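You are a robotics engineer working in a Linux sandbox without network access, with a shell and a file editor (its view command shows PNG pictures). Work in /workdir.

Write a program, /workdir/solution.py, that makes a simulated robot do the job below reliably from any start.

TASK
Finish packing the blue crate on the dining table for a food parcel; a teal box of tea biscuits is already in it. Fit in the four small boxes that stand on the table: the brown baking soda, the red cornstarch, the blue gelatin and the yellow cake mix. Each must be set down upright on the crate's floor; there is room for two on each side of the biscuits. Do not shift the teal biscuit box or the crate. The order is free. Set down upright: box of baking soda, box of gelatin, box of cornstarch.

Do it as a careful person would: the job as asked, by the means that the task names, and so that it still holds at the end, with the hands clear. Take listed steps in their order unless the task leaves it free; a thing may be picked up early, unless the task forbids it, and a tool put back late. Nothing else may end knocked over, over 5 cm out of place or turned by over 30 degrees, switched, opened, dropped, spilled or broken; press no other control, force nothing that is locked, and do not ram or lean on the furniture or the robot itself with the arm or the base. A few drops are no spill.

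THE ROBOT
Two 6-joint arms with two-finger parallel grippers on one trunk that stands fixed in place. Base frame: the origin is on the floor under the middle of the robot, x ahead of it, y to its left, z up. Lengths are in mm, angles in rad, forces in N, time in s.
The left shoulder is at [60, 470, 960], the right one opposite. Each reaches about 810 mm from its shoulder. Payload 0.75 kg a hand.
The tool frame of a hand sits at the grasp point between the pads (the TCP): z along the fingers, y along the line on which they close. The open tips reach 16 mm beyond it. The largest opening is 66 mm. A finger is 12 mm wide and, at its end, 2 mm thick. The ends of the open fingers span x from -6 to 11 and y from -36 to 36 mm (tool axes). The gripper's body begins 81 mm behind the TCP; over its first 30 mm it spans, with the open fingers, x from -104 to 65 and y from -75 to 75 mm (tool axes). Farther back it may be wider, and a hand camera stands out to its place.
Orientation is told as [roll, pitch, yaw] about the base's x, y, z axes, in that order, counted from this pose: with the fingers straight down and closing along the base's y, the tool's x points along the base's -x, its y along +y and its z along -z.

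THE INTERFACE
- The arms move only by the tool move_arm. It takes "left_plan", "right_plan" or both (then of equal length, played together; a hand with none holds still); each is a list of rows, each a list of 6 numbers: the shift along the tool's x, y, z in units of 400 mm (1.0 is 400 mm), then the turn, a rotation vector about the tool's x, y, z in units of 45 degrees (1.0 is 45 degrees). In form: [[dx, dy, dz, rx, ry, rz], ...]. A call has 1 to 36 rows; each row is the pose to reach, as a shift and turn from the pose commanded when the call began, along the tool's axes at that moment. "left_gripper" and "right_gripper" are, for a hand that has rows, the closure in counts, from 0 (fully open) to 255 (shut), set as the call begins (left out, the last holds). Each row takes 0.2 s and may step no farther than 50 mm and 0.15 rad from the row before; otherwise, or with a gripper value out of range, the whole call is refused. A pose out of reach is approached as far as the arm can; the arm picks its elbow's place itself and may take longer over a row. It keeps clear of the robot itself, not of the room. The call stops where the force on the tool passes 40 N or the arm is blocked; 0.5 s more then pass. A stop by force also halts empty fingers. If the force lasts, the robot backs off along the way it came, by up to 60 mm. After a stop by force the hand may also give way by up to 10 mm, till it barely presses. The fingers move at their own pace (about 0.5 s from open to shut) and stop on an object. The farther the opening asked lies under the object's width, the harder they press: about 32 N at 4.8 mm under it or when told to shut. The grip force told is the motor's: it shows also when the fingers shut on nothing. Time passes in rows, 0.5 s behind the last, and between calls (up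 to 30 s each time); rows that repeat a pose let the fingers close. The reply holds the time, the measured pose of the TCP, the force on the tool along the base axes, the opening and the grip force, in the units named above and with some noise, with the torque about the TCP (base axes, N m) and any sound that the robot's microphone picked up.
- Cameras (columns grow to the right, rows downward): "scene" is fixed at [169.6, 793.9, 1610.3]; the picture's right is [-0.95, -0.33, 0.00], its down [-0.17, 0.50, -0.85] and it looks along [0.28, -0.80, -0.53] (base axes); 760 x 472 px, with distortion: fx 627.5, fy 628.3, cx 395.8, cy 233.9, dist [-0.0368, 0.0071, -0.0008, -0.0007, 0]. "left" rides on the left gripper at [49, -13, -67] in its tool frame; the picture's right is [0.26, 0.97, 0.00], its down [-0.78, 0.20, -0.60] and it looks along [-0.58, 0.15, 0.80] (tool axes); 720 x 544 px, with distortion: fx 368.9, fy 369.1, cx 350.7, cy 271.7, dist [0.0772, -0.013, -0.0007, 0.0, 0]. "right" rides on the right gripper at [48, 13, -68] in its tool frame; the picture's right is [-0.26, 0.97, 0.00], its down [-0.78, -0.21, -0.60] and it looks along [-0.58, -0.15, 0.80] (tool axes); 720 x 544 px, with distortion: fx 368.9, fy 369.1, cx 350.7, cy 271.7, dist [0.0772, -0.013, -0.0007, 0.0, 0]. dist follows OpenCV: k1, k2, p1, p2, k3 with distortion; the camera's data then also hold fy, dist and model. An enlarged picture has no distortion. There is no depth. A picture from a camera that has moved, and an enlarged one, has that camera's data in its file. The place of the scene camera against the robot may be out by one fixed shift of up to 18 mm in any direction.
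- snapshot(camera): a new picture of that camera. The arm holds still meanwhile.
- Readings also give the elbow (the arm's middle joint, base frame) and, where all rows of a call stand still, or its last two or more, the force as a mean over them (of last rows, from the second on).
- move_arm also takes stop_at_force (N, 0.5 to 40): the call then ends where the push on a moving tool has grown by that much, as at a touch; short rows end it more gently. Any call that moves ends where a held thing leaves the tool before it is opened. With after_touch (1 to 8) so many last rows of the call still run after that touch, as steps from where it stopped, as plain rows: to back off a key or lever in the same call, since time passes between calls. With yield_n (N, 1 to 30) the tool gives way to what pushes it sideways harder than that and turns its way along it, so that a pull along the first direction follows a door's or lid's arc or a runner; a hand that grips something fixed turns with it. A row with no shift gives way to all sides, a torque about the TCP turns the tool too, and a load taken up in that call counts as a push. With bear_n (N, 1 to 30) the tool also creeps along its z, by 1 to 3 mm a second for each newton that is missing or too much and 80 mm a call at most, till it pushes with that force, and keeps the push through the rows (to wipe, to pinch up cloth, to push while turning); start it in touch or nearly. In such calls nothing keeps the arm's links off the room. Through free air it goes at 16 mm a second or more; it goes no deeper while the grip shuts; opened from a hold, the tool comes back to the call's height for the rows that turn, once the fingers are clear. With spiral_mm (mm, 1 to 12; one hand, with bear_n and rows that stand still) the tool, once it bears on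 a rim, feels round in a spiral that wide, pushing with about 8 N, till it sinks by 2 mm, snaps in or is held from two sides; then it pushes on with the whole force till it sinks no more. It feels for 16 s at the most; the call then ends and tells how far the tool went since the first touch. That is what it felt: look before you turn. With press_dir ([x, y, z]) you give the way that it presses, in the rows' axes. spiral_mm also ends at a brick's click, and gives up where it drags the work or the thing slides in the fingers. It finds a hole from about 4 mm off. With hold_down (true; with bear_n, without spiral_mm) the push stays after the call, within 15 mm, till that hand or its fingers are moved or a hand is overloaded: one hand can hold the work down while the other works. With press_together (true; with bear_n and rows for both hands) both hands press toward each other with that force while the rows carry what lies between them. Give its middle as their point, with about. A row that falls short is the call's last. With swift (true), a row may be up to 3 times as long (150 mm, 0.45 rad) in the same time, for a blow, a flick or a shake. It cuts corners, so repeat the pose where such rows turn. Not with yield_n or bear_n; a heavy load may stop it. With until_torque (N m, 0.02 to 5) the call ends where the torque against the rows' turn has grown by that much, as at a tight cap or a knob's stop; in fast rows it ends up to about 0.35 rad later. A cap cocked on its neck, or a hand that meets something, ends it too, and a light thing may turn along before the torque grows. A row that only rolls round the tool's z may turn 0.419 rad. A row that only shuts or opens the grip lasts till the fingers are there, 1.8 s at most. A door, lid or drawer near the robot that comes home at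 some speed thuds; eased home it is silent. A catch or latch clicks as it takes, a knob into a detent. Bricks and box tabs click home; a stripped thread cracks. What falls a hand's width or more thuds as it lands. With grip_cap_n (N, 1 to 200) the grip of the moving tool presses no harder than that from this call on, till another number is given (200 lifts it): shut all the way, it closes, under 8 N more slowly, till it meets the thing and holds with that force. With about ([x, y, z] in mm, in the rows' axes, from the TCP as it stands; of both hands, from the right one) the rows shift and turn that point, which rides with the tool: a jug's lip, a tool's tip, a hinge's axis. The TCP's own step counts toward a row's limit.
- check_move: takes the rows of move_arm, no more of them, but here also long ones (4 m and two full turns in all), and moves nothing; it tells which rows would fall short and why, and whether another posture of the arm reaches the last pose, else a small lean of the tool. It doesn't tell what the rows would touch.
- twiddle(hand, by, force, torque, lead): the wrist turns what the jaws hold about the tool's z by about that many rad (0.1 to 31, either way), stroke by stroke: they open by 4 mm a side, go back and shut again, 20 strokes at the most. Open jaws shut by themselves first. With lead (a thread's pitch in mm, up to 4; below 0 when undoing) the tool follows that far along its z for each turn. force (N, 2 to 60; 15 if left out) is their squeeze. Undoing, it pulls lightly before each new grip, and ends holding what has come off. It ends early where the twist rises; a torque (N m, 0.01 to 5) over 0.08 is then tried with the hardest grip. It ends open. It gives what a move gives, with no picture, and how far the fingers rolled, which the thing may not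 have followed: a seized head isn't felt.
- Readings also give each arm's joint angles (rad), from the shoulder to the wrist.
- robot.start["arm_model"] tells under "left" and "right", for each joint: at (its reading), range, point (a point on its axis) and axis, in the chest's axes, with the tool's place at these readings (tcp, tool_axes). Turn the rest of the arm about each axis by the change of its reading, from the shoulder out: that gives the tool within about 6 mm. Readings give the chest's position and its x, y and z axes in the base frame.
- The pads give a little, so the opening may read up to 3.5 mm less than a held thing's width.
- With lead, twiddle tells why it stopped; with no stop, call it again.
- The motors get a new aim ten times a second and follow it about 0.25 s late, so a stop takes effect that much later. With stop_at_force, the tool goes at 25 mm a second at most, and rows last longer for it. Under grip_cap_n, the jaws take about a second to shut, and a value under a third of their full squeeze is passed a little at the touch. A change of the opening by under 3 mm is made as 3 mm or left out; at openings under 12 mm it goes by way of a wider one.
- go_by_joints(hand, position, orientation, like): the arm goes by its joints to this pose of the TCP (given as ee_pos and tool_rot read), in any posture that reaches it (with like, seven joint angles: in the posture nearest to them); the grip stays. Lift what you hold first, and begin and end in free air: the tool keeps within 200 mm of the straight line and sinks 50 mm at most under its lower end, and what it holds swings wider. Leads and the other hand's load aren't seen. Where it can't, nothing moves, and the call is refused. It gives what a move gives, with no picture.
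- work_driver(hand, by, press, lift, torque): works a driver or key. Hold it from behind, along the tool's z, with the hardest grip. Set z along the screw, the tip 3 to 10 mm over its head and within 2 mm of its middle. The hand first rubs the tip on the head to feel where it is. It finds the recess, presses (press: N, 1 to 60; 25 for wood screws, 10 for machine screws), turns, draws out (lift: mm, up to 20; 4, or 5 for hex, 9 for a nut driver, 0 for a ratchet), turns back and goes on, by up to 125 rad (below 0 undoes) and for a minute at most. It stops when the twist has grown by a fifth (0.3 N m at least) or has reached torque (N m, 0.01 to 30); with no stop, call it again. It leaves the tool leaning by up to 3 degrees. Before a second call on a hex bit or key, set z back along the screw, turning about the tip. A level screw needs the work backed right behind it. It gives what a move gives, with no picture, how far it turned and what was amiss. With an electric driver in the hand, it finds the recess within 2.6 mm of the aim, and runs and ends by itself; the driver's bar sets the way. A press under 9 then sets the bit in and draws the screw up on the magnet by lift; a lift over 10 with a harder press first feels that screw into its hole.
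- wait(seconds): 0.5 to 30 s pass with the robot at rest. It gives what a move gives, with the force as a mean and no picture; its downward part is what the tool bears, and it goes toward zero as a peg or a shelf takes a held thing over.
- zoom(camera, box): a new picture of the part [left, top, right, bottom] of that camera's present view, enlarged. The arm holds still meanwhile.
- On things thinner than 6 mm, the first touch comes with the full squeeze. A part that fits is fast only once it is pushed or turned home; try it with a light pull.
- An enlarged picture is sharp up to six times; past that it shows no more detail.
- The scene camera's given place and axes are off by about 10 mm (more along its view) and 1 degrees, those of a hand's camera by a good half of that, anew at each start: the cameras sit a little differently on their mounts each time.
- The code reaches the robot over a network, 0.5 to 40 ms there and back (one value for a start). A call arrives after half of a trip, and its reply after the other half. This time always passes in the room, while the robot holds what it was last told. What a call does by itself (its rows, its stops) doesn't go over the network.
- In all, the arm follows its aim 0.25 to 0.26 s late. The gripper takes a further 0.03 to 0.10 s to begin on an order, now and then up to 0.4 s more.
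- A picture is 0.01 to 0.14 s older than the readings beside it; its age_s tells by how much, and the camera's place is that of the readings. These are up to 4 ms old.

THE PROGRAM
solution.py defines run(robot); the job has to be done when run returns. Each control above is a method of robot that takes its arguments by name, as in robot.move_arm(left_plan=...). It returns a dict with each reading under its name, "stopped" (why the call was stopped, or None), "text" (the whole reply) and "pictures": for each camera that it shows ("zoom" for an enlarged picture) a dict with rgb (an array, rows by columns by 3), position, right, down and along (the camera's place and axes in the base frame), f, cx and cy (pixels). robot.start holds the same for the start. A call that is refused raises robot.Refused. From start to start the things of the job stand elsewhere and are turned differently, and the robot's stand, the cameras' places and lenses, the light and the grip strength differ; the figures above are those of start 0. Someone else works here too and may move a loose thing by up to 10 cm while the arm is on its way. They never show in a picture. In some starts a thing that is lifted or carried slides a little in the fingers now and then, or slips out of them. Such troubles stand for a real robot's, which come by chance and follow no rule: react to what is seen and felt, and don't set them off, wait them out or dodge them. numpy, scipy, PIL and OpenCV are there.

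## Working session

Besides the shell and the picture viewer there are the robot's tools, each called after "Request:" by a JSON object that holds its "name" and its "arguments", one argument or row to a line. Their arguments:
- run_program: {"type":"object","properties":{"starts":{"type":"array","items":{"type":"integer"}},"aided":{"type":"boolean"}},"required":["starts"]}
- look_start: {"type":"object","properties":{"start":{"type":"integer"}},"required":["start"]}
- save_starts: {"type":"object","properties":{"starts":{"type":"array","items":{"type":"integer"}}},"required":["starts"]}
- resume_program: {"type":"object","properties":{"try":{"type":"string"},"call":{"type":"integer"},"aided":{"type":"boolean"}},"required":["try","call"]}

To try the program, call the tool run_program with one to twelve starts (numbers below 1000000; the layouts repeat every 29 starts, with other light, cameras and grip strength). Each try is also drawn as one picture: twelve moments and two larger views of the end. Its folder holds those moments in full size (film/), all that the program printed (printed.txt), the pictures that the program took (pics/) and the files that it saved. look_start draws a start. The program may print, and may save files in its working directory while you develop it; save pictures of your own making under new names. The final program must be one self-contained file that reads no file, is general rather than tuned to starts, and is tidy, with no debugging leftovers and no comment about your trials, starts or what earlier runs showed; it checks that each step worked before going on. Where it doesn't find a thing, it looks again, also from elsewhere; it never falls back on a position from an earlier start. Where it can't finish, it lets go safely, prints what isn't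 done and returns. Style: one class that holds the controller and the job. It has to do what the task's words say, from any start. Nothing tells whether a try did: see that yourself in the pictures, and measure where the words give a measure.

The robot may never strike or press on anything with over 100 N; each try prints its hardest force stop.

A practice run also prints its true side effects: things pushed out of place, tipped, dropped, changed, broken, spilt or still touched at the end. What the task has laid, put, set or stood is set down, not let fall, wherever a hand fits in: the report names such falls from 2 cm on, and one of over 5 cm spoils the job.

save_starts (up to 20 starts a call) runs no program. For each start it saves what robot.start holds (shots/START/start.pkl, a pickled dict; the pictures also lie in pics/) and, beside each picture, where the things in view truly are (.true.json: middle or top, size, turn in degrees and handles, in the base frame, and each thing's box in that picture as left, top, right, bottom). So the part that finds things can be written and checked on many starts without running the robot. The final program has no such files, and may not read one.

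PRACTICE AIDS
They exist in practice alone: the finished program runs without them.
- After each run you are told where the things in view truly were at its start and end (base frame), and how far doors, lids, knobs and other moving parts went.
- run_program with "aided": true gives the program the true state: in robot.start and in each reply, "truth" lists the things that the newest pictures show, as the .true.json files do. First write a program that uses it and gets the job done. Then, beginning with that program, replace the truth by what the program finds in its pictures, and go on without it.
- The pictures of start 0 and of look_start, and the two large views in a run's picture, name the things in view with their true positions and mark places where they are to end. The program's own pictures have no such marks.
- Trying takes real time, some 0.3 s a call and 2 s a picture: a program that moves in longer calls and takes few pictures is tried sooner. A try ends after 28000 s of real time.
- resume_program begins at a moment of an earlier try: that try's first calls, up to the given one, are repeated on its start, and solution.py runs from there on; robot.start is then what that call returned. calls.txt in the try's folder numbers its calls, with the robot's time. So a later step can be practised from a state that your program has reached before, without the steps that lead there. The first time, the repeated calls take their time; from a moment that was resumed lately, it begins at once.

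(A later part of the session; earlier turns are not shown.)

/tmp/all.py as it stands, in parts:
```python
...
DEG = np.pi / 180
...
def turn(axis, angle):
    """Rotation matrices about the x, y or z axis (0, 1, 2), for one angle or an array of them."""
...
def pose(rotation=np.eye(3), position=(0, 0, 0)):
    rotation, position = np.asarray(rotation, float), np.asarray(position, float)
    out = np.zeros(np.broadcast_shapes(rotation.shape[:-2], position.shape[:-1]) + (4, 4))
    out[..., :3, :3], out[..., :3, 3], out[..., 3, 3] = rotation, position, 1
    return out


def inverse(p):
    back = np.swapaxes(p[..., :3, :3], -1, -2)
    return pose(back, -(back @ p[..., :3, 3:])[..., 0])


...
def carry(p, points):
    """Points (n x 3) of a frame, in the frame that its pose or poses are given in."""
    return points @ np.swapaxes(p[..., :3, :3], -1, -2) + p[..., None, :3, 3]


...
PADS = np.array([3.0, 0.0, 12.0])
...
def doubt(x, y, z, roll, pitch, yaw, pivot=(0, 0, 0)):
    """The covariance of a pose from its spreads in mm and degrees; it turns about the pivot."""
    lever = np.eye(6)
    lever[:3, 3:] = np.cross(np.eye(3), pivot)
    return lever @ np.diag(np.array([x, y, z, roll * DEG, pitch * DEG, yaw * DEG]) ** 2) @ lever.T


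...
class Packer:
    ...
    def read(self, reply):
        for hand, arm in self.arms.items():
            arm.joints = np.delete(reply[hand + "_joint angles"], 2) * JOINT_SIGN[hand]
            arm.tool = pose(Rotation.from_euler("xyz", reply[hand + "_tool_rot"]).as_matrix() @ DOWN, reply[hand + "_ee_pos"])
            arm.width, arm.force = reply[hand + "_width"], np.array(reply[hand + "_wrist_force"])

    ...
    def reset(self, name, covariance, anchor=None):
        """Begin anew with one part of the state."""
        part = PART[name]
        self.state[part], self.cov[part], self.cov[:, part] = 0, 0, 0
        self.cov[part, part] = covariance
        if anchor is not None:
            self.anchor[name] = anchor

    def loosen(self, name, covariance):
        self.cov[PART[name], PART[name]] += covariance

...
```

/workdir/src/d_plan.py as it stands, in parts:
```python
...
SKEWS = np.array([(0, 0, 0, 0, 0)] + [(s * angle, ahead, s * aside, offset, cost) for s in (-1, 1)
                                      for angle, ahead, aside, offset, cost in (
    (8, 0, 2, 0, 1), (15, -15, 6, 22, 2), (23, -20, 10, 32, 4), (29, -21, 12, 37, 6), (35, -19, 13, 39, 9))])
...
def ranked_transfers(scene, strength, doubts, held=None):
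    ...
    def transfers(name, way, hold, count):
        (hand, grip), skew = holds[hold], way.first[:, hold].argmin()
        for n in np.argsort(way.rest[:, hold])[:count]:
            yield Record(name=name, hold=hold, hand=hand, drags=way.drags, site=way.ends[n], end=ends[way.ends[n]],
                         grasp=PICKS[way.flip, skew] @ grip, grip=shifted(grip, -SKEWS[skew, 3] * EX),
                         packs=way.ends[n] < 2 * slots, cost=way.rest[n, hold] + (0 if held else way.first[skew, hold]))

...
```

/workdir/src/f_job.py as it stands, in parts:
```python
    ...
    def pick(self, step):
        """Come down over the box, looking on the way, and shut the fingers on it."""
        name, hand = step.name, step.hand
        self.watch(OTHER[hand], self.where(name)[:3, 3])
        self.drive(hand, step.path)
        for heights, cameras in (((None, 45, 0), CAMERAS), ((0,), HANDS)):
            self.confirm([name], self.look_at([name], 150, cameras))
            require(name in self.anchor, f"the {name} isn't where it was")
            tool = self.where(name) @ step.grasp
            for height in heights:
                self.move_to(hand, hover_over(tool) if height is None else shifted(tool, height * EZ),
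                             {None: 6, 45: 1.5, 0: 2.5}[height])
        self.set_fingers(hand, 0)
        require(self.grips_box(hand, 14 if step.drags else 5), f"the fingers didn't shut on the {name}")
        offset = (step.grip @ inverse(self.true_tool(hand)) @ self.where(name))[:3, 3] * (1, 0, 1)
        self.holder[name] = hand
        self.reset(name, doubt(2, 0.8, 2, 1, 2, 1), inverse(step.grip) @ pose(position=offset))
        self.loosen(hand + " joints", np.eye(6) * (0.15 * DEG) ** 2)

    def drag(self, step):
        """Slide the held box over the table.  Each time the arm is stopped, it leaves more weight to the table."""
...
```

View /tmp/m.png

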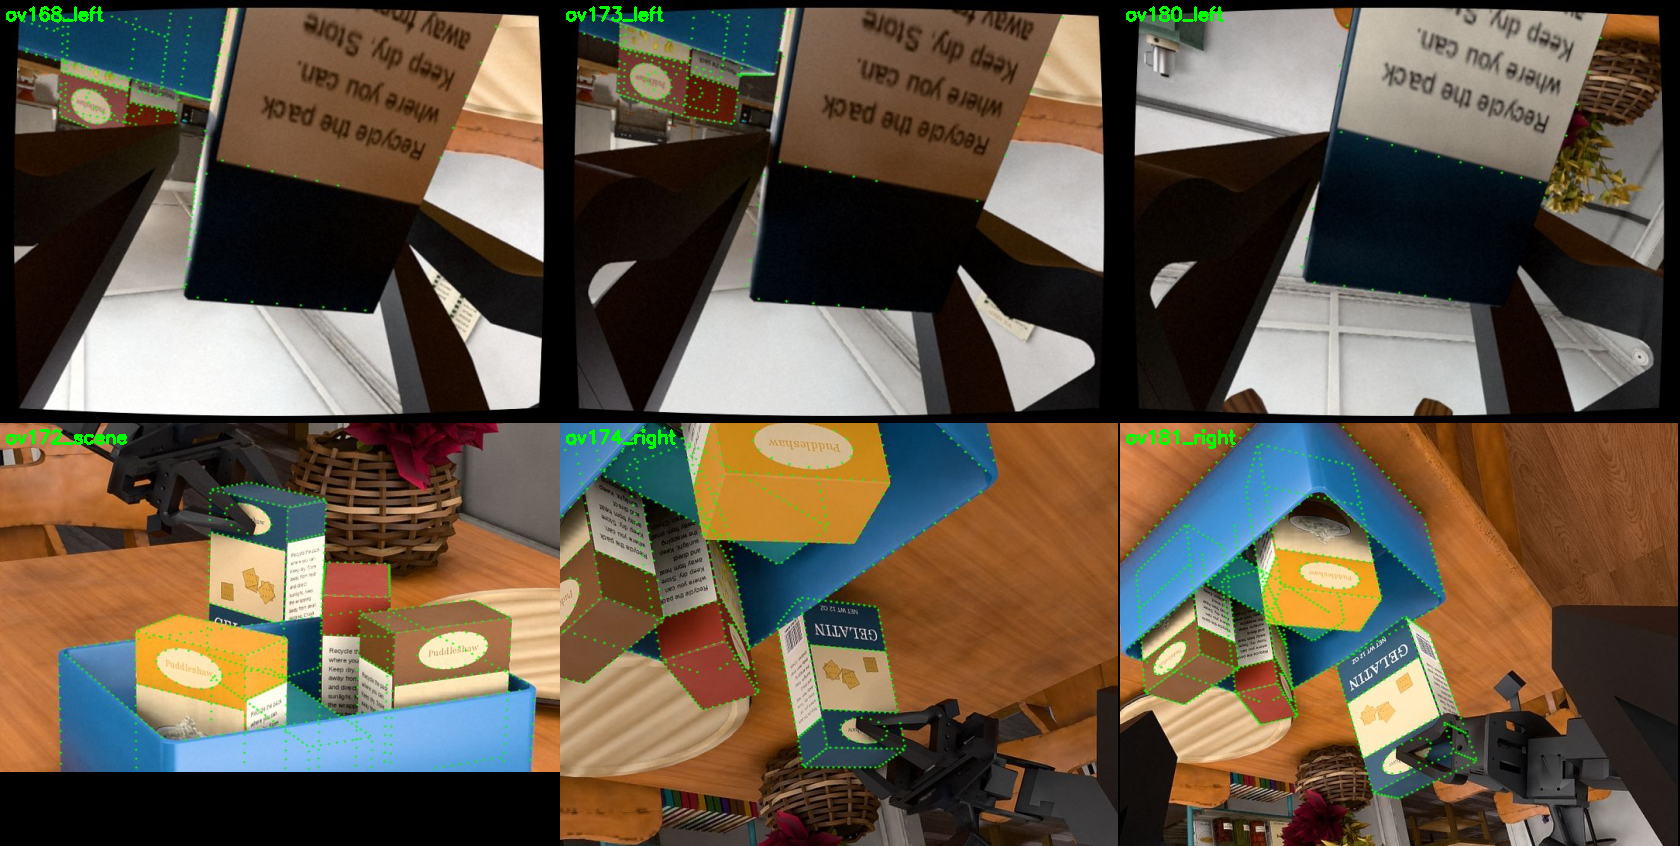

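```bash
cd /workdir; python - <<'EOF'
f='src/d_plan.py'; s=open(f).read()
s=s.replace('''            yield Record(name=name, hold=hold, hand=hand, drags=way.drags, site=way.ends[n], end=ends[way.ends[n]],
''','''            yield Record(name=name, hold=hold, hand=hand, drags=way.drags, site=way.ends[n], end=ends[way.ends[n]],
                         skew=SKEWS[skew, 0] * DEG,
''')
open(f,'w').write(s)
f='src/f_job.py'; s=open(f).read()
old=s[s.index("        self.holder[name] = hand\n"):s.index("        self.loosen(hand + \" joints\", np.eye(6) * (0.15 * DEG) ** 2)\n\n    def drag")]
s=s.replace(old,'''        pads, askew = carry(step.grip, PADS[None])[0], turn(2, -np.clip(step.skew, -5 * DEG, 5 * DEG))
        self.holder[name] = hand
        self.reset(name, doubt(2, 0.8, 2, 1, 2, 3 if step.skew else 1),
                   inverse(step.grip) @ pose(askew, pads + askew @ (offset - pads)))
''')
open(f,'w').write(s)
EOF
python dev/build.py dev/logger.py; cd dev; timeout 300 python t_plan.py "23,25" | cut -c1-400; cat ../src/b_vision.py
```

```text
23   2/8s q5 10 cost 15.3 | co R72>IN(74,37,60) 473/570 122/160 | ba R64>IN(74,-60,0) 449/542 128/150 | ca L55>IN(-74,-37,-60) 329/545 93/152 | ge L72>IN(-74,60,0) 540/537 148/145
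25   4/29s q5 10 cost 23.4 | ca L45>tab(-96,192,30) 451/543 116/137 | ca R72>IN(74,37,60) 525/547 148/154 | ba R72sk-23>drag(72,-336,60) 572/505 150/134 | ba R64>IN(74,-60,0) 515/510 135/143 | co R15>IN(-74,-50,0) 423/520 94/128 | ge L72>IN(-74,37,-60) 448/499 130/144

# ---------------------------------------------------------------------------------------------------------------------
# Edge models and their fit to pictures


def edge_samples(start, end, side_a, side_b, radius=0.0, spacing=6.0):
    """Points along an edge.  A side is (normal of its face, direction from the edge into it, colour, extent)."""
    start, end = np.array(start, float), np.array(end, float)
    count = max(2, round(np.linalg.norm(end - start) / spacing))
    sides = [np.r_[n, d, COLOUR_NAMES.index(colour), extent] for n, d, colour, extent in (side_a, side_b)]
    return [np.r_[start + (end - start) * (k + 0.5) / count, unit(end - start), radius, sides[0], sides[1]]
            for k in range(count)]


def edge_model(samples):
    rows = np.array(samples)
    sides = rows[:, 7:].reshape(-1, 2, 8)
    return Record(point=rows[:, :3], along=rows[:, 3:6], radius=rows[:, 6], normal=sides[..., :3],
                  inward=sides[..., 3:6], colour=sides[..., 6].astype(int), extent=sides[..., 7])


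def box_model(colour):
    """A small box: coloured top and bands, an oval and a pale panel on the faces, a pale panel on the narrow sides."""
    x, y, z = BOX
    band, foot, side_band = z - 35.0, z - 95.2, z - 28.0
    out = []
    for s in (-1, 1):
        face, side = s * EY, s * EX
        out += edge_samples((-x, s * y, z), (x, s * y, z), (EZ, -face, colour, 45), (face, -EZ, colour, 20))
        out += edge_samples((s * x, -y, z), (s * x, y, z), (EZ, -side, colour, 85), (side, -EZ, colour, 28))
        out += edge_samples((-x, s * y, -z), (x, s * y, -z), (-EZ, -face, colour, 45), (face, EZ, colour, 40))
        out += edge_samples((s * x, -y, -z), (s * x, y, -z), (-EZ, -side, colour, 85), (side, EZ, "pale", 15))
        for level, up in ((band, EZ), (foot, -EZ)):
            out += edge_samples((-x, s * y, level), (x, s * y, level), (face, up, colour, 12), (face, -up, "pale", 15))
        out += edge_samples((s * x, -y, side_band), (s * x, y, side_band),
                            (side, EZ, colour, 28), (side, -EZ, "pale", 15), spacing=4.5)
        for t in (-1, 1):
            for high, low, on_face, on_side in ((z, side_band, colour, colour), (band, foot, "pale", "pale"),
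                                                (foot, -z, colour, "pale")):
                out += edge_samples((t * x, s * y, high), (t * x, s * y, low),
                                    (face, -t * EX, on_face, 85), (t * EX, -face, on_side, 45))
        for a in np.arange(16) * np.pi / 8:
            outward = unit(np.array([np.cos(a) / 25.5, 0, np.sin(a) / 11.9]))
            point = np.array([25.5 * np.cos(a), s * y, z - 16.8 + 11.9 * np.sin(a)])
            along = np.cross(EY, outward) * 0.01
            out += edge_samples(point - along, point + along, (face, outward, colour, 7), (face, -outward, "pale", 9))[:1]
    return edge_model(out)


def crate_model():
    """The rounded rim, the rounded upright corners and the foot of the walls."""
    x, y, z = CRATE
    r, bend = WALL / 2, 10.0
    out = []
    for s in (-1, 1):
        for normal, across, along, length in ((s * EX, x, EY, y), (s * EY, y, EX, x)):
            run = along * (length - bend)
            rim, foot = normal * (across - r) + EZ * (z - r), normal * across - EZ * z
            out += edge_samples(rim - run, rim + run, (normal, -EZ, "blue", 100), (-normal, -EZ, "blue", 100), r, 8)
            out += edge_samples(foot - run, foot + run, (normal, EZ, "blue", 100), (-EZ, -normal, "blue", 100), 0, 10)
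        for t in (-1, 1):
            axis = np.array([s * (x - bend), t * (y - bend), 0])
            out += edge_samples(axis - EZ * (z - 5), axis + EZ * (z - 5),
                                (s * EX, -t * EY, "blue", 200), (t * EY, -s * EX, "blue", 200), bend, 8)
    return edge_model(out)


def biscuit_model():
    """The top and the upper part of the upright edges; the pale labels begin just under the top."""
    x, y, z = BISCUITS
    out = []
    for s in (-1, 1):
        out += edge_samples((s * x, -y, z), (s * x, y, z), (EZ, -s * EX, "teal", 45), (s * EX, -EZ, "any", 4))
        out += edge_samples((-x, s * y, z), (x, s * y, z), (EZ, -s * EY, "teal", 150), (s * EY, -EZ, "any", 70))
        for t in (-1, 1):
            out += edge_samples((s * x, t * y, z), (s * x, t * y, 0),
                                (s * EX, -t * EY, "teal", 9), (t * EY, -s * EX, "any", 45))
    return edge_model(out)


FINGER_OUTLINE = np.array([(8.0, 0.2, 16.3), (7.9, 3.1, 16), (21.6, 30.3, -50), (-20, 30, -75), (-32, 8.5, -70),
                           (-1.7, 0.1, 16.3)])


def finger_model(width):
    """The outline of both fingers in the tool's frame."""
    out, slant = [], np.array([0.6, 0.0, -0.8])
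    for s in (-1, 1):
        for start, end, normal, inward, spacing in (((8.1, 3.6, 14.8), (16.2, 19.6, -24), EX, -EX, 2.5),
                                                    ((7.0, 0.2, 16.3), (-0.7, 0.1, 16.3), slant, s * EY, 1.5),
                                                    ((-2.1, 0.2, 15.1), (-16, 4, -24), slant, s * EY, 2.5)):
            start, end = (np.array([start, end]) + EY * width / 2) * (1, s, 1)
            out += edge_samples(start, end, (normal, inward, "dark", 20), (-normal, inward, "dark", 20), 0, spacing)
    return edge_model(out)


def hsv_of(rgb):
    flat = np.ascontiguousarray(rgb, np.float32).reshape(-1, 1, 3) / 255
    return cv2.cvtColor(flat, cv2.COLOR_RGB2HSV).reshape(rgb.shape)


def colour_match(hsv, colour):
    """From 0 to 1: how well each pixel agrees with a colour (its index, or an array of them)."""
    hue, tolerance, s_low, s_high, v_low, v_high = np.moveaxis(COLOUR_TABLE[colour], -1, 0)
    h, s, v = np.moveaxis(hsv, -1, 0)
    off_hue = np.maximum(np.abs(wrap(h - hue, 360)) - tolerance, 0) / (2 + 0.12 / (s * v + 0.01) ** 2)
    off_s = np.maximum(np.maximum(s_low - s, s - s_high), 0) / 0.08
    off_v = np.maximum(np.maximum(v_low - v, v - v_high), 0) / 0.10
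    return 1 / (1 + off_hue ** 2 + off_s ** 2 + off_v ** 2)


def contrast(a, b):
    """The step between two colours, relative to their brightness; a change of tint counts more than one of light."""
    d = a - b
    light, red, blue = d.mean(-1), d[..., 0] - d[..., 1], (d[..., 0] + d[..., 1]) / 2 - d[..., 2]
    return np.sqrt(light ** 2 + 1.5 * red ** 2 + blue ** 2) / (60 + (a + b).mean(-1) / 2)


def make_view(picture):
    """A picture without its distortion, with the camera's given pose."""
    f, cx, cy = (float(picture[key]) for key in ("f", "cx", "cy"))
    image = np.ascontiguousarray(picture["rgb"], np.float32)
    height, width = image.shape[:2]
    usable = np.zeros((height, width), np.uint8)
    usable[3:-3, 3:-3] = 1
    if picture.get("dist") is not None:
        given = np.array([[f, 0, cx], [0, picture.get("fy", f), cy], [0, 0, 1]])
        plain = np.array([[f, 0, cx], [0, f, cy], [0, 0, 1]])
        maps = cv2.initUndistortRectifyMap(given, np.array(picture["dist"], float), None, plain, (width, height),
                                           cv2.CV_32FC1)
        image, usable = cv2.remap(image, *maps, cv2.INTER_LINEAR), cv2.remap(usable, *maps, cv2.INTER_NEAREST)
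    axes = Rotation.from_matrix(np.array([picture["right"], picture["down"], picture["along"]], float).T).as_matrix()
    return Record(image=image, usable=usable, f=f, centre=np.array([cx, cy]), given=pose(axes, picture["position"]),
                  maps=None)


def project(view, points):
    return points[..., :2] * (view.f / np.maximum(points[..., 2:], 1.0)) + view.centre


def pixel_at(image, pixels):
    """Nearest pixels; those outside the picture take its border."""
    column = np.clip(pixels[..., 0] + 0.5, 0, image.shape[1] - 1).astype(np.intp)
    row = np.clip(pixels[..., 1] + 0.5, 0, image.shape[0] - 1).astype(np.intp)
    return image[row, column]


def behind_blocks(eye, points, blocks):
    """Which points are hidden from the eye by any of the blocks, each a (pose, half size)."""
    hidden = np.zeros(points.shape[:-1], bool)
    for place, half in blocks:
        start = (eye - place[:3, 3]) @ place[:3, :3]
        ray = (points - eye) @ place[:3, :3] + 1e-9
        one, two = (-half - start) / ray, (half - start) / ray
        enter, leave = np.minimum(one, two).max(-1), np.maximum(one, two).min(-1)
        hidden |= (enter < leave) & (leave > 0) & (enter < 1)
    return hidden


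def behind_balls(eye, points, balls):
    """Which points are hidden from the eye by any of the balls, each a row of centre and radius."""
    ray, centre = unit(points - eye), balls[:, :3] - eye
    along = ray @ centre.T
    near = (centre ** 2).sum(-1) - along ** 2 < balls[:, 3] ** 2
    return (near & (along > 0) & (along < np.linalg.norm(points - eye, axis=-1)[:, None])).any(-1)


def visible_edges(view, model, relative, hidden):
    """The model's samples as the camera should see them with the body at this pose in the camera's frame."""
    rotation, eye = relative[:3, :3], inverse(relative)[:3, 3]
    ray = unit(model.point - eye)
    facing = -(model.normal * ray[:, None]).sum(-1) > 0
    first = np.where(facing[:, 0], 0, 1)
    index = np.arange(len(first))
    across = unit(np.cross(ray, model.along))
    across *= -np.sign((across * model.inward[index, first]).sum(-1, keepdims=True))
    point = model.point + across * model.radius[:, None]
    seen = carry(relative, point)
    scale = view.f / np.maximum(seen[:, 2], 1.0)
    pixel = project(view, seen)
    along = project(view, seen + model.along @ rotation.T) - pixel
    normal = unit(along[:, ::-1] * (1, -1))
    normal *= np.sign((normal * (project(view, seen + across @ rotation.T) - pixel)).sum(-1, keepdims=True))
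    width = np.abs((model.inward * across[:, None]).sum(-1)) * model.extent * scale[:, None]
    both = facing.all(-1)
    keep = facing.any(-1) & (seen[:, 2] > 15) & ~(both & (model.radius > 0)) & ~(both & (width.min(-1) < 3.0))
    keep &= (pixel_at(view.usable, pixel) > 0) & (np.linalg.norm(along, axis=-1) > 0.25 * scale)
    keep[keep] = ~hidden(point[keep], eye)
    inner = np.where(width[index, first] > 4.0, model.colour[index, first], ANY)
    outer = np.where(both & (width[:, 1] > 4.0), model.colour[:, 1], ANY)
    pull = np.c_[normal, -(normal * (pixel - view.centre)).sum(-1) / view.f] * scale[:, None] @ rotation
    jacobian = np.c_[pull, np.cross(point, pull)]
    return Record(pixel=pixel[keep], normal=normal[keep], inner=inner[keep], outer=outer[keep], outline=~both[keep],
                  jacobian=jacobian[keep], scale=scale[keep])


def edge_candidates(view, edges, reach, count=6):
    """For each sample, the offsets along its normal of the likeliest steps in the picture, and their weights."""
    offsets = np.arange(-reach - 4, reach + 5)
    along = edges.normal[:, ::-1] * (1, -1)
    line = edges.pixel[:, None] + offsets[:, None] * edges.normal[:, None]
    profile = sum(cv2.remap(view.image, (line + k * along[:, None]).astype(np.float32), None, cv2.INTER_LINEAR,
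                            borderMode=cv2.BORDER_REPLICATE) for k in (-2, -1, 0, 1, 2)) / 5
    step = contrast(profile[:, 2:], profile[:, :-2])
    before, middle, after = step[:, 2:-4], step[:, 3:-3], step[:, 4:-2]
    inside, outside = (profile[:, 1:-7] + profile[:, 2:-6]) / 2, (profile[:, 6:-2] + profile[:, 7:-1]) / 2
    inner, outer = edges.inner[:, None], edges.outer[:, None]
    hsv_outside = hsv_of(outside)
    weight = middle ** 2 / (middle ** 2 + 0.08 ** 2)
    weight *= colour_match(hsv_of(inside), inner) * colour_match(hsv_outside, outer)
    weight *= 1 - 0.5 * colour_match(hsv_outside, inner) * (edges.outline[:, None] & (inner != ANY))
    paler = ((outer == PALE) * 1 - (inner == PALE)) * ((inner != ANY) & (outer != ANY))
    weight *= np.where(paler * (outside.min(-1) - inside.min(-1)) < 0, 0.1, 1.0)
    weight *= (middle >= before) & (middle > after) & (middle > 0.035) & (pixel_at(view.usable, line[:, 4:-4]) > 0)
    place = offsets[4:-4] + 0.5 * (before - after) / np.minimum(before + after - 2 * middle, -1e-6)
    best = np.argsort(-weight, axis=1)[:, :count]
    place, weight = np.take_along_axis(place, best, 1), np.take_along_axis(weight, best, 1)
    return np.where(weight > 0, place, 0.0), weight


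def align_edges(edges, place, weight, offset, spread, starts, blur):
    """The step of the body's pose that best lays its edges on the candidates, by annealing from several starts.

    The pose is offset from its prediction already, and spread is the covariance of that prediction.
    """
    jacobian, information = edges.jacobian, np.linalg.inv(spread)
    sharp = np.hypot(0.9, 0.35 * edges.scale)
    share = 1 / (3.0 * sharp ** 2)
    steps = starts.copy()
    for level in np.r_[np.geomspace(blur, 1.0, 8 if blur > 2 else 2), 1.0, 1.0]:
        width = sharp * level
        miss = place - (steps @ jacobian.T)[..., None]
        fit = weight * np.exp(-0.5 * (miss / width[:, None]) ** 2)
        total = fit.sum(-1)
        trust = total / (total + 0.08)
        pull = (fit * miss).sum(-1) / (total + 1e-9)
        gain = trust * share / level
        normal = (jacobian.T * gain[:, None]) @ jacobian
        slope = (gain * pull) @ jacobian
        cost = (((steps + offset) @ information) * (steps + offset)).sum(-1) / 2 - np.log1p(total / 0.08).sum(-1) / 3
        moved = np.linalg.solve(normal + information, (slope - (steps + offset) @ information)[..., None])[..., 0]
        steps += moved
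    k = np.argmin(cost)
    return Record(step=steps[k], normal=normal[k], slope=slope[k] - normal[k] @ moved[k], support=trust[k].mean(),
                  evidence=-cost[k], count=len(place))


def fit_body(view, model, predicted, spread, hidden, rng):
    """Fit a body in one picture.  Gives its pose in the camera's frame and the fit's normal equations, or None."""
    relative, result = predicted, None
    for stage in range(4):
        edges = visible_edges(view, model, relative, hidden)
        if len(edges.pixel) < 10:
            return None
        doubt = np.percentile(np.sqrt(((edges.jacobian @ spread) * edges.jacobian).sum(-1)), 80)
        margin = 3 + np.median(edges.scale)
        if stage == 0:
            latitude = doubt / np.median(edges.scale)
            reach, blur = min(3.5 * doubt + margin, 110), np.clip(0.4 * doubt, 1.5, 9)
            starts = rng.multivariate_normal(np.zeros(6), spread * 1.7, int(np.clip(5 * doubt, 6, 60)))
            starts[0] = 0
        else:
            reach, blur = margin + (min(doubt, 12) if stage == 1 else 0), 3.0 if stage == 1 and doubt > 3 else 1.3
            starts = np.zeros((1, 6))
        place, weight = edge_candidates(view, edges, int(reach) + 1)
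        result = align_edges(edges, place, weight, pose_step(inverse(predicted) @ relative), spread, starts, blur)
        relative = relative @ step_pose(result.step)
        if stage and np.abs(edges.jacobian @ result.step).max() < 0.5:
            break
    result.relative, result.latitude = relative, latitude
    return result


def blank_out(mask, view, points):
    """Clear the part of a mask that these points in the camera's frame cover."""
    if points[:, 2].min() > 5:
        outline = cv2.convexHull(np.round(project(view, points)).astype(np.int32))
        cv2.fillConvexPoly(mask, outline, 0)
        cv2.polylines(mask, [outline], True, 0, 5)


def pair_scores(view, camera, unexplained, models, attitude, spots, depth):
    """How well pairs of pixels across a body's edges agree with it, for each of its colourings and at each spot."""
    if view.maps is None:
        view.smooth = cv2.GaussianBlur(view.image, (0, 0), 1.0)
        hsv = hsv_of(view.smooth)
        view.maps = np.stack([colour_match(hsv, k) * view.usable for k in range(len(COLOURS))], -1)
    model, some = models[0], slice(3, None, 7)
    point, normal, inward = (part[some] @ attitude.T for part in (model.point, model.normal, model.inward))
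    colour = np.array([each.colour[some] for each in models])
    printed = (normal[:, 0] * normal[:, 1]).sum(-1) > 0.9
    across = unit(inward[:, 0] + inward[:, 1] * ~printed[:, None]) * np.minimum(depth, model.extent[some].min(-1))[:, None]
    facing = np.einsum("nk,pik->npi", camera[:3, 3] - spots, normal) > (normal * point[:, None]).sum(-1)
    spot, pair = np.nonzero(np.where(printed, facing[..., 0], facing[..., 0] != facing[..., 1]))
    middle = carry(inverse(camera), spots)[spot]
    flat = []
    for probe in (point + across, point - across):
        pixel = project(view, middle + (probe @ camera[:3, :3])[pair])
        height, width = view.usable.shape
        flat.append(np.clip(pixel[:, 1], 0, height - 1).astype(int) * width + np.clip(pixel[:, 0], 0, width - 1).astype(int))
    step = contrast(*(view.smooth.reshape(-1, 3)[index] for index in flat)) ** 2
    step = step / (step + 0.15 ** 2) * (middle[:, 2] > 60) * unexplained.ravel()[flat[0]]
    inside, outside = (index * len(COLOURS) for index in flat)
    maps, side, printed = view.maps.ravel(), 1 - facing[spot, pair, 0], printed[pair]
    scores = []
    for colours in colour:
        inner = colours[pair, side]
        beyond = np.where(printed, maps[outside + colours[pair, 1]], (1 - 0.6 * maps[outside + inner]) * maps[outside + ANY])
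        scores.append(np.bincount(spot, step * maps[inside + inner] * beyond, len(spots)))
    return np.array(scores)


def best_poses(scores, attitudes, spots, count, apart):
    """The poses at the highest peaks of scores over attitudes and spots."""
    height, found = scores.max(0), []
    while len(found) < count and height.max() > 0:
        k = np.argmax(height)
        found.append(pose(attitudes[np.argmax(scores[:, k])], spots[k]))
        height[np.linalg.norm(spots - spots[k], axis=-1) < apart] = 0
    return found


def grid(middle, reach, spacing):
    """Points around a middle, at its height."""
    x, y = np.meshgrid(*(np.arange(-r, r + 1.0, spacing) for r in reach))
    return middle + np.c_[x.ravel(), y.ravel(), np.zeros(x.size)]
```

Request:
{"name": "run_program", "arguments": {
  "starts": [67,68,69,70,71,72,73,74,75,76,77,78],
  "aided": true
}}

```text
start 67: the program ran to its end; ended at 447 s after 274 calls; force stops 0; side effects: none; picture: runs/014_start67/film.png
truly, at the start (base frame, mm): box of baking soda middle [681.0, -362.0, 825.0], turned -161.0 degrees; recycling crate middle [530.0, -150.0, 805.0], turned 0.0 degrees; box of gelatin middle [600.0, 70.0, 825.0], turned 0.0 degrees; box of cornstarch middle [424.0, -381.0, 825.0], turned -2.0 degrees; box of cake mix middle [427.0, 113.0, 825.0], turned 133.0 degrees; box of tea biscuits middle [530.0, -150.0, 794.0], turned 90.0 degrees
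truly, at the end (base frame, mm): box of baking soda middle [603.0, -209.0, 829.0], turned -179.0 degrees; recycling crate middle [530.0, -150.0, 805.0], turned 0.0 degrees; box of gelatin middle [456.0, -103.0, 829.0], turned -180.0 degrees; box of cornstarch middle [459.0, -200.0, 829.0], turned 0.0 degrees; box of cake mix middle [604.0, -114.0, 829.0], turned 60.0 degrees; box of tea biscuits middle [530.0, -150.0, 794.0], turned 90.0 degrees
truly, parts that move: near table leaf slides from 0 (shut) to 300 (open) mm: 0 at the start, 0 to 0 on the way, 0 at the end
All four boxes stand upright in the crate.

start 68: the program ran to its end; ended at 308 s after 185 calls; force stops 0; side effects: none; picture: runs/014_start68/film.png
truly, at the start (base frame, mm): box of baking soda middle [650.0, -270.0, 825.0], turned 0.0 degrees; recycling crate middle [580.0, -50.0, 805.0], turned 0.0 degrees; box of gelatin middle [686.0, 168.0, 825.0], turned -53.0 degrees; box of cornstarch middle [500.0, -270.0, 825.0], turned 0.0 degrees; box of cake mix middle [561.0, 262.0, 825.0], turned 143.0 degrees; box of tea biscuits middle [580.0, -50.0, 794.0], turned 90.0 degrees
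truly, at the end (base frame, mm): box of baking soda middle [654.0, -107.0, 829.0], turned 0.0 degrees; recycling crate middle [580.0, -50.0, 805.0], turned 0.0 degrees; box of gelatin middle [507.0, 9.0, 829.0], turned 0.0 degrees; box of cornstarch middle [653.0, -12.0, 829.0], turned 60.0 degrees; box of cake mix middle [506.0, -85.0, 829.0], turned 120.0 degrees
truly, parts that move: near table leaf slides from 0 (shut) to 300 (open) mm: 0 at the start, 0 to 0 on the way, 0 at the end; far table leaf slides from 0 (shut) to 300 (open) mm: 0 at the start, 0 to 0 on the way, 0 at the end
All four boxes stand upright in the crate.

start 69: the program ran to its end; ended at 375 s after 238 calls; force stops 0; side effects: none; picture: runs/014_start69/film.png
truly, at the start (base frame, mm): box of baking soda middle [719.0, -209.0, 825.0], turned 178.0 degrees; recycling crate middle [580.0, -50.0, 805.0], turned 0.0 degrees; box of gelatin middle [637.0, 113.0, 825.0], turned -100.0 degrees; box of cornstarch middle [500.0, -270.0, 825.0], turned 0.0 degrees; box of cake mix middle [517.0, 246.0, 825.0], turned 50.0 degrees; box of tea biscuits middle [580.0, -50.0, 794.0], turned 90.0 degrees
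truly, at the end (base frame, mm): box of baking soda middle [655.0, -12.0, 829.0], turned -120.0 degrees; recycling crate middle [580.0, -50.0, 805.0], turned 0.0 degrees; box of gelatin middle [506.0, 7.0, 829.0], turned 0.0 degrees; box of cornstarch middle [654.0, -108.0, 829.0], turned 0.0 degrees; box of cake mix middle [509.0, -89.0, 829.0], turned -60.0 degrees
truly, parts that move: near table leaf slides from 0 (shut) to 300 (open) mm: 0 at the start, 0 to 0 on the way, 0 at the end; far table leaf slides from 0 (shut) to 300 (open) mm: 0 at the start, 0 to 0 on the way, 0 at the end
Setback: the left arm was stopped in row 9 (left hand): the held thing left the tool; the commanded pose is now the measured one.
Setback: the gelatin slipped out of the fingers.
All four boxes stand upright in the crate.

start 70: the program ran to its end; ended at 299 s after 189 calls; force stops 0; side effects: none; picture: runs/014_start70/film.png
truly, at the start (base frame, mm): box of baking soda middle [695.0, -345.0, 825.0], turned -161.0 degrees; recycling crate middle [530.0, -100.0, 805.0], turned 0.0 degrees; box of gelatin middle [600.0, 120.0, 825.0], turned 0.0 degrees; box of cornstarch middle [398.0, -262.0, 825.0], turned 106.0 degrees; box of cake mix middle [450.0, 120.0, 825.0], turned 0.0 degrees; box of tea biscuits middle [530.0, -100.0, 794.0], turned 90.0 degrees
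truly, at the end (base frame, mm): box of baking soda middle [605.0, -134.0, 829.0], turned -120.0 degrees; recycling crate middle [530.0, -100.0, 805.0], turned 0.0 degrees; box of gelatin middle [457.0, -41.0, 829.0], turned 0.0 degrees; box of cornstarch middle [604.0, -47.0, 829.0], turned 0.0 degrees; box of cake mix middle [455.0, -140.0, 829.0], turned -60.0 degrees; box of tea biscuits middle [530.0, -100.0, 794.0], turned 90.0 degrees
truly, parts that move: near table leaf slides from 0 (shut) to 300 (open) mm: 0 at the start, 0 to 0 on the way, 0 at the end
All four boxes stand upright in the crate.

start 71: the program ran to its end; ended at 480 s after 319 calls; force stops 0; side effects: none; picture: runs/014_start71/film.png
truly, at the start (base frame, mm): box of baking soda middle [586.0, -280.0, 825.0], turned 1.0 degrees; recycling crate middle [580.0, 50.0, 805.0], turned 0.0 degrees; box of gelatin middle [693.0, 226.0, 825.0], turned -77.0 degrees; box of cornstarch middle [436.0, -148.0, 825.0], turned 82.0 degrees; box of cake mix middle [497.0, 232.0, 825.0], turned 87.0 degrees; box of tea biscuits middle [580.0, 50.0, 794.0], turned 90.0 degrees
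truly, at the end (base frame, mm): box of baking soda middle [507.0, 87.0, 829.0], turned 59.0 degrees; recycling crate middle [580.0, 50.0, 805.0], turned 0.0 degrees; box of gelatin middle [654.0, 12.0, 829.0], turned -60.0 degrees; box of cornstarch middle [508.0, -12.0, 829.0], turned 0.0 degrees; box of cake mix middle [654.0, 108.0, 829.0], turned -180.0 degrees
truly, parts that move: far table leaf slides from 0 (shut) to 300 (open) mm: 0 at the start, 0 to 0 on the way, 0 at the end; near table leaf slides from 0 (shut) to 300 (open) mm: 0 at the start, 0 to 0 on the way, 0 at the end
Setback: the cake mix is held too high.
Setback: the cake mix is held too high.
Setback: the gelatin is held too high.
Setback: the gelatin slid in the fingers.
Setback: the cornstarch is held too high.
All four boxes stand upright in the crate.

start 72: the program ran to its end; ended at 484 s after 309 calls; force stops 0; side effects: none; picture: runs/014_start72/film.png
truly, at the start (base frame, mm): box of baking soda middle [698.0, -317.0, 825.0], turned 0.0 degrees; recycling crate middle [580.0, -100.0, 805.0], turned 0.0 degrees; box of gelatin middle [685.0, 189.0, 825.0], turned -173.0 degrees; box of cornstarch middle [523.0, -299.0, 825.0], turned -175.0 degrees; box of cake mix middle [534.0, 121.0, 825.0], turned -99.0 degrees; box of tea biscuits middle [580.0, -100.0, 794.0], turned 90.0 degrees
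truly, at the end (base frame, mm): box of baking soda middle [506.0, -150.0, 829.0], turned 0.0 degrees; recycling crate middle [580.0, -100.0, 805.0], turned 0.0 degrees; box of gelatin middle [507.0, -64.0, 829.0], turned 119.0 degrees; box of cornstarch middle [655.0, -161.0, 829.0], turned 180.0 degrees; box of cake mix middle [654.0, -66.0, 829.0], turned 60.0 degrees
truly, parts that move: far table leaf slides from 0 (shut) to 300 (open) mm: 0 at the start, 0 to 0 on the way, 0 at the end; near table leaf slides from 0 (shut) to 300 (open) mm: 0 at the start, 0 to 0 on the way, 0 at the end
Setback: the cake mix is held too high.
Setback: the cornstarch slid in the fingers.
Setback: the baking soda is held too high.
All four boxes stand upright in the crate.

start 73: the program ran to its end; ended at 279 s after 182 calls; force stops 0; side effects: none; picture: runs/014_start73/film.png
truly, at the start (base frame, mm): box of baking soda middle [696.0, -257.0, 825.0], turned -162.0 degrees; recycling crate middle [530.0, -100.0, 805.0], turned 0.0 degrees; box of gelatin middle [600.0, 120.0, 825.0], turned 0.0 degrees; box of cornstarch middle [481.0, -359.0, 825.0], turned -168.0 degrees; box of cake mix middle [501.0, 181.0, 825.0], turned -87.0 degrees; box of tea biscuits middle [530.0, -100.0, 794.0], turned 90.0 degrees
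truly, at the end (base frame, mm): box of baking soda middle [604.0, -148.0, 829.0], turned -180.0 degrees; recycling crate middle [530.0, -100.0, 805.0], turned 0.0 degrees; box of gelatin middle [603.0, -66.0, 829.0], turned -60.0 degrees; box of cornstarch middle [452.0, -146.0, 829.0], turned 180.0 degrees; box of cake mix middle [459.0, -67.0, 829.0], turned -59.0 degrees; box of tea biscuits middle [530.0, -100.0, 794.0], turned 90.0 degrees
truly, parts that move: near table leaf slides from 0 (shut) to 300 (open) mm: 0 at the start, 0 to 0 on the way, 0 at the end
All four boxes stand upright in the crate.

start 74: the program ran to its end; ended at 288 s after 186 calls; force stops 0; side effects: none; picture: runs/014_start74/film.png
truly, at the start (base frame, mm): box of baking soda middle [600.0, -370.0, 825.0], turned 0.0 degrees; recycling crate middle [530.0, -150.0, 805.0], turned 0.0 degrees; box of gelatin middle [558.0, 90.0, 825.0], turned 130.0 degrees; box of cornstarch middle [459.0, -419.0, 825.0], turned 98.0 degrees; box of cake mix middle [531.0, 0.0, 825.0], turned 4.0 degrees; box of tea biscuits middle [530.0, -150.0, 794.0], turned 90.0 degrees
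truly, at the end (base frame, mm): box of baking soda middle [455.0, -203.0, 829.0], turned 0.0 degrees; recycling crate middle [530.0, -150.0, 805.0], turned 0.0 degrees; box of gelatin middle [457.0, -118.0, 829.0], turned 120.0 degrees; box of cornstarch middle [603.0, -188.0, 829.0], turned -120.0 degrees; box of cake mix middle [603.0, -103.0, 829.0], turned -1.0 degrees; box of tea biscuits middle [530.0, -150.0, 794.0], turned 90.0 degrees
All four boxes stand upright in the crate.

start 75: the program ran to its end; ended at 298 s after 205 calls; force stops 0; side effects: none; picture: runs/014_start75/film.png
truly, at the start (base frame, mm): box of baking soda middle [685.0, -327.0, 825.0], turned 174.0 degrees; recycling crate middle [530.0, -150.0, 805.0], turned 0.0 degrees; box of gelatin middle [503.0, 12.0, 825.0], turned 171.0 degrees; box of cornstarch middle [468.0, -362.0, 825.0], turned 14.0 degrees; box of cake mix middle [402.0, 75.0, 825.0], turned 92.0 degrees; box of tea biscuits middle [530.0, -150.0, 794.0], turned 90.0 degrees
truly, at the end (base frame, mm): box of baking soda middle [604.0, -187.0, 829.0], turned -121.0 degrees; recycling crate middle [530.0, -150.0, 805.0], turned 0.0 degrees; box of gelatin middle [606.0, -90.0, 829.0], turned -179.0 degrees; box of cornstarch middle [455.0, -210.0, 829.0], turned 0.0 degrees; box of cake mix middle [454.0, -134.0, 829.0], turned 120.0 degrees; box of tea biscuits middle [530.0, -150.0, 794.0], turned 90.0 degrees
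truly, parts that move: near table leaf slides from 0 (shut) to 300 (open) mm: 0 at the start, 0 to 0 on the way, 0 at the end
Setback: the cornstarch is held too high.
All four boxes stand upright in the crate.

start 76: the program ran to its end; ended at 415 s after 256 calls; force stops 0; side effects: none; picture: runs/014_start76/film.png
truly, at the start (base frame, mm): box of baking soda middle [732.0, -309.0, 825.0], turned -87.0 degrees; recycling crate middle [580.0, -100.0, 805.0], turned 0.0 degrees; box of gelatin middle [589.0, 252.0, 825.0], turned -171.0 degrees; box of cornstarch middle [543.0, -421.0, 825.0], turned 141.0 degrees; box of cake mix middle [500.0, 120.0, 825.0], turned 0.0 degrees; box of tea biscuits middle [580.0, -100.0, 794.0], turned 90.0 degrees
truly, at the end (base frame, mm): box of baking soda middle [505.0, -151.0, 829.0], turned 180.0 degrees; recycling crate middle [580.0, -100.0, 805.0], turned 0.0 degrees; box of gelatin middle [507.0, -65.0, 829.0], turned 120.0 degrees; box of cornstarch middle [654.0, -159.0, 829.0], turned -180.0 degrees; box of cake mix middle [654.0, -64.0, 829.0], turned 60.0 degrees
truly, parts that move: near table leaf slides from 0 (shut) to 300 (open) mm: 0 at the start, 0 to 0 on the way, 0 at the end; far table leaf slides from 0 (shut) to 300 (open) mm: 0 at the start, 0 to 0 on the way, 0 at the end
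Setback: the gelatin slid in the fingers.
All four boxes stand upright in the crate.

start 77: the program ran to its end; ended at 334 s after 205 calls; force stops 0; side effects: none; picture: runs/014_start77/film.png
truly, at the start (base frame, mm): box of baking soda middle [650.0, -170.0, 825.0], turned 0.0 degrees; recycling crate middle [580.0, 50.0, 805.0], turned 0.0 degrees; box of gelatin middle [679.0, 208.0, 825.0], turned 40.0 degrees; box of cornstarch middle [549.0, -228.0, 825.0], turned 53.0 degrees; box of cake mix middle [556.0, 257.0, 825.0], turned 90.0 degrees; box of tea biscuits middle [580.0, 50.0, 794.0], turned 90.0 degrees
truly, at the end (base frame, mm): box of baking soda middle [508.0, -6.0, 829.0], turned 0.0 degrees; recycling crate middle [580.0, 50.0, 805.0], turned 0.0 degrees; box of gelatin middle [654.0, 109.0, 829.0], turned 0.0 degrees; box of cornstarch middle [506.0, 87.0, 829.0], turned 60.0 degrees; box of cake mix middle [653.0, 13.0, 829.0], turned 120.0 degrees
truly, parts that move: far table leaf slides from 0 (shut) to 300 (open) mm: 0 at the start, 0 to 0 on the way, 0 at the end; near table leaf slides from 0 (shut) to 300 (open) mm: 0 at the start, 0 to 0 on the way, 0 at the end
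All four boxes stand upright in the crate.

start 78: the program ran to its end; ended at 328 s after 213 calls; force stops 0; side effects: none; picture: runs/014_start78/film.png
truly, at the start (base frame, mm): box of baking soda middle [600.0, -370.0, 825.0], turned 0.0 degrees; recycling crate middle [530.0, -150.0, 805.0], turned 0.0 degrees; box of gelatin middle [566.0, 128.0, 825.0], turned -18.0 degrees; box of cornstarch middle [428.0, -404.0, 825.0], turned 85.0 degrees; box of cake mix middle [514.0, 50.0, 825.0], turned 175.0 degrees; box of tea biscuits middle [530.0, -150.0, 794.0], turned 90.0 degrees
truly, at the end (base frame, mm): box of baking soda middle [604.0, -188.0, 829.0], turned 60.0 degrees; recycling crate middle [530.0, -150.0, 805.0], turned 0.0 degrees; box of gelatin middle [456.0, -116.0, 829.0], turned -60.0 degrees; box of cornstarch middle [457.0, -199.0, 829.0], turned 0.0 degrees; box of cake mix middle [602.0, -97.0, 829.0], turned 180.0 degrees; box of tea biscuits middle [530.0, -150.0, 794.0], turned 90.0 degrees
truly, parts that move: far table leaf slides from 0 (shut) to 300 (open) mm: 0 at the start, 0 to 0 on the way, 0 at the end
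All four boxes stand upright in the crate.
```

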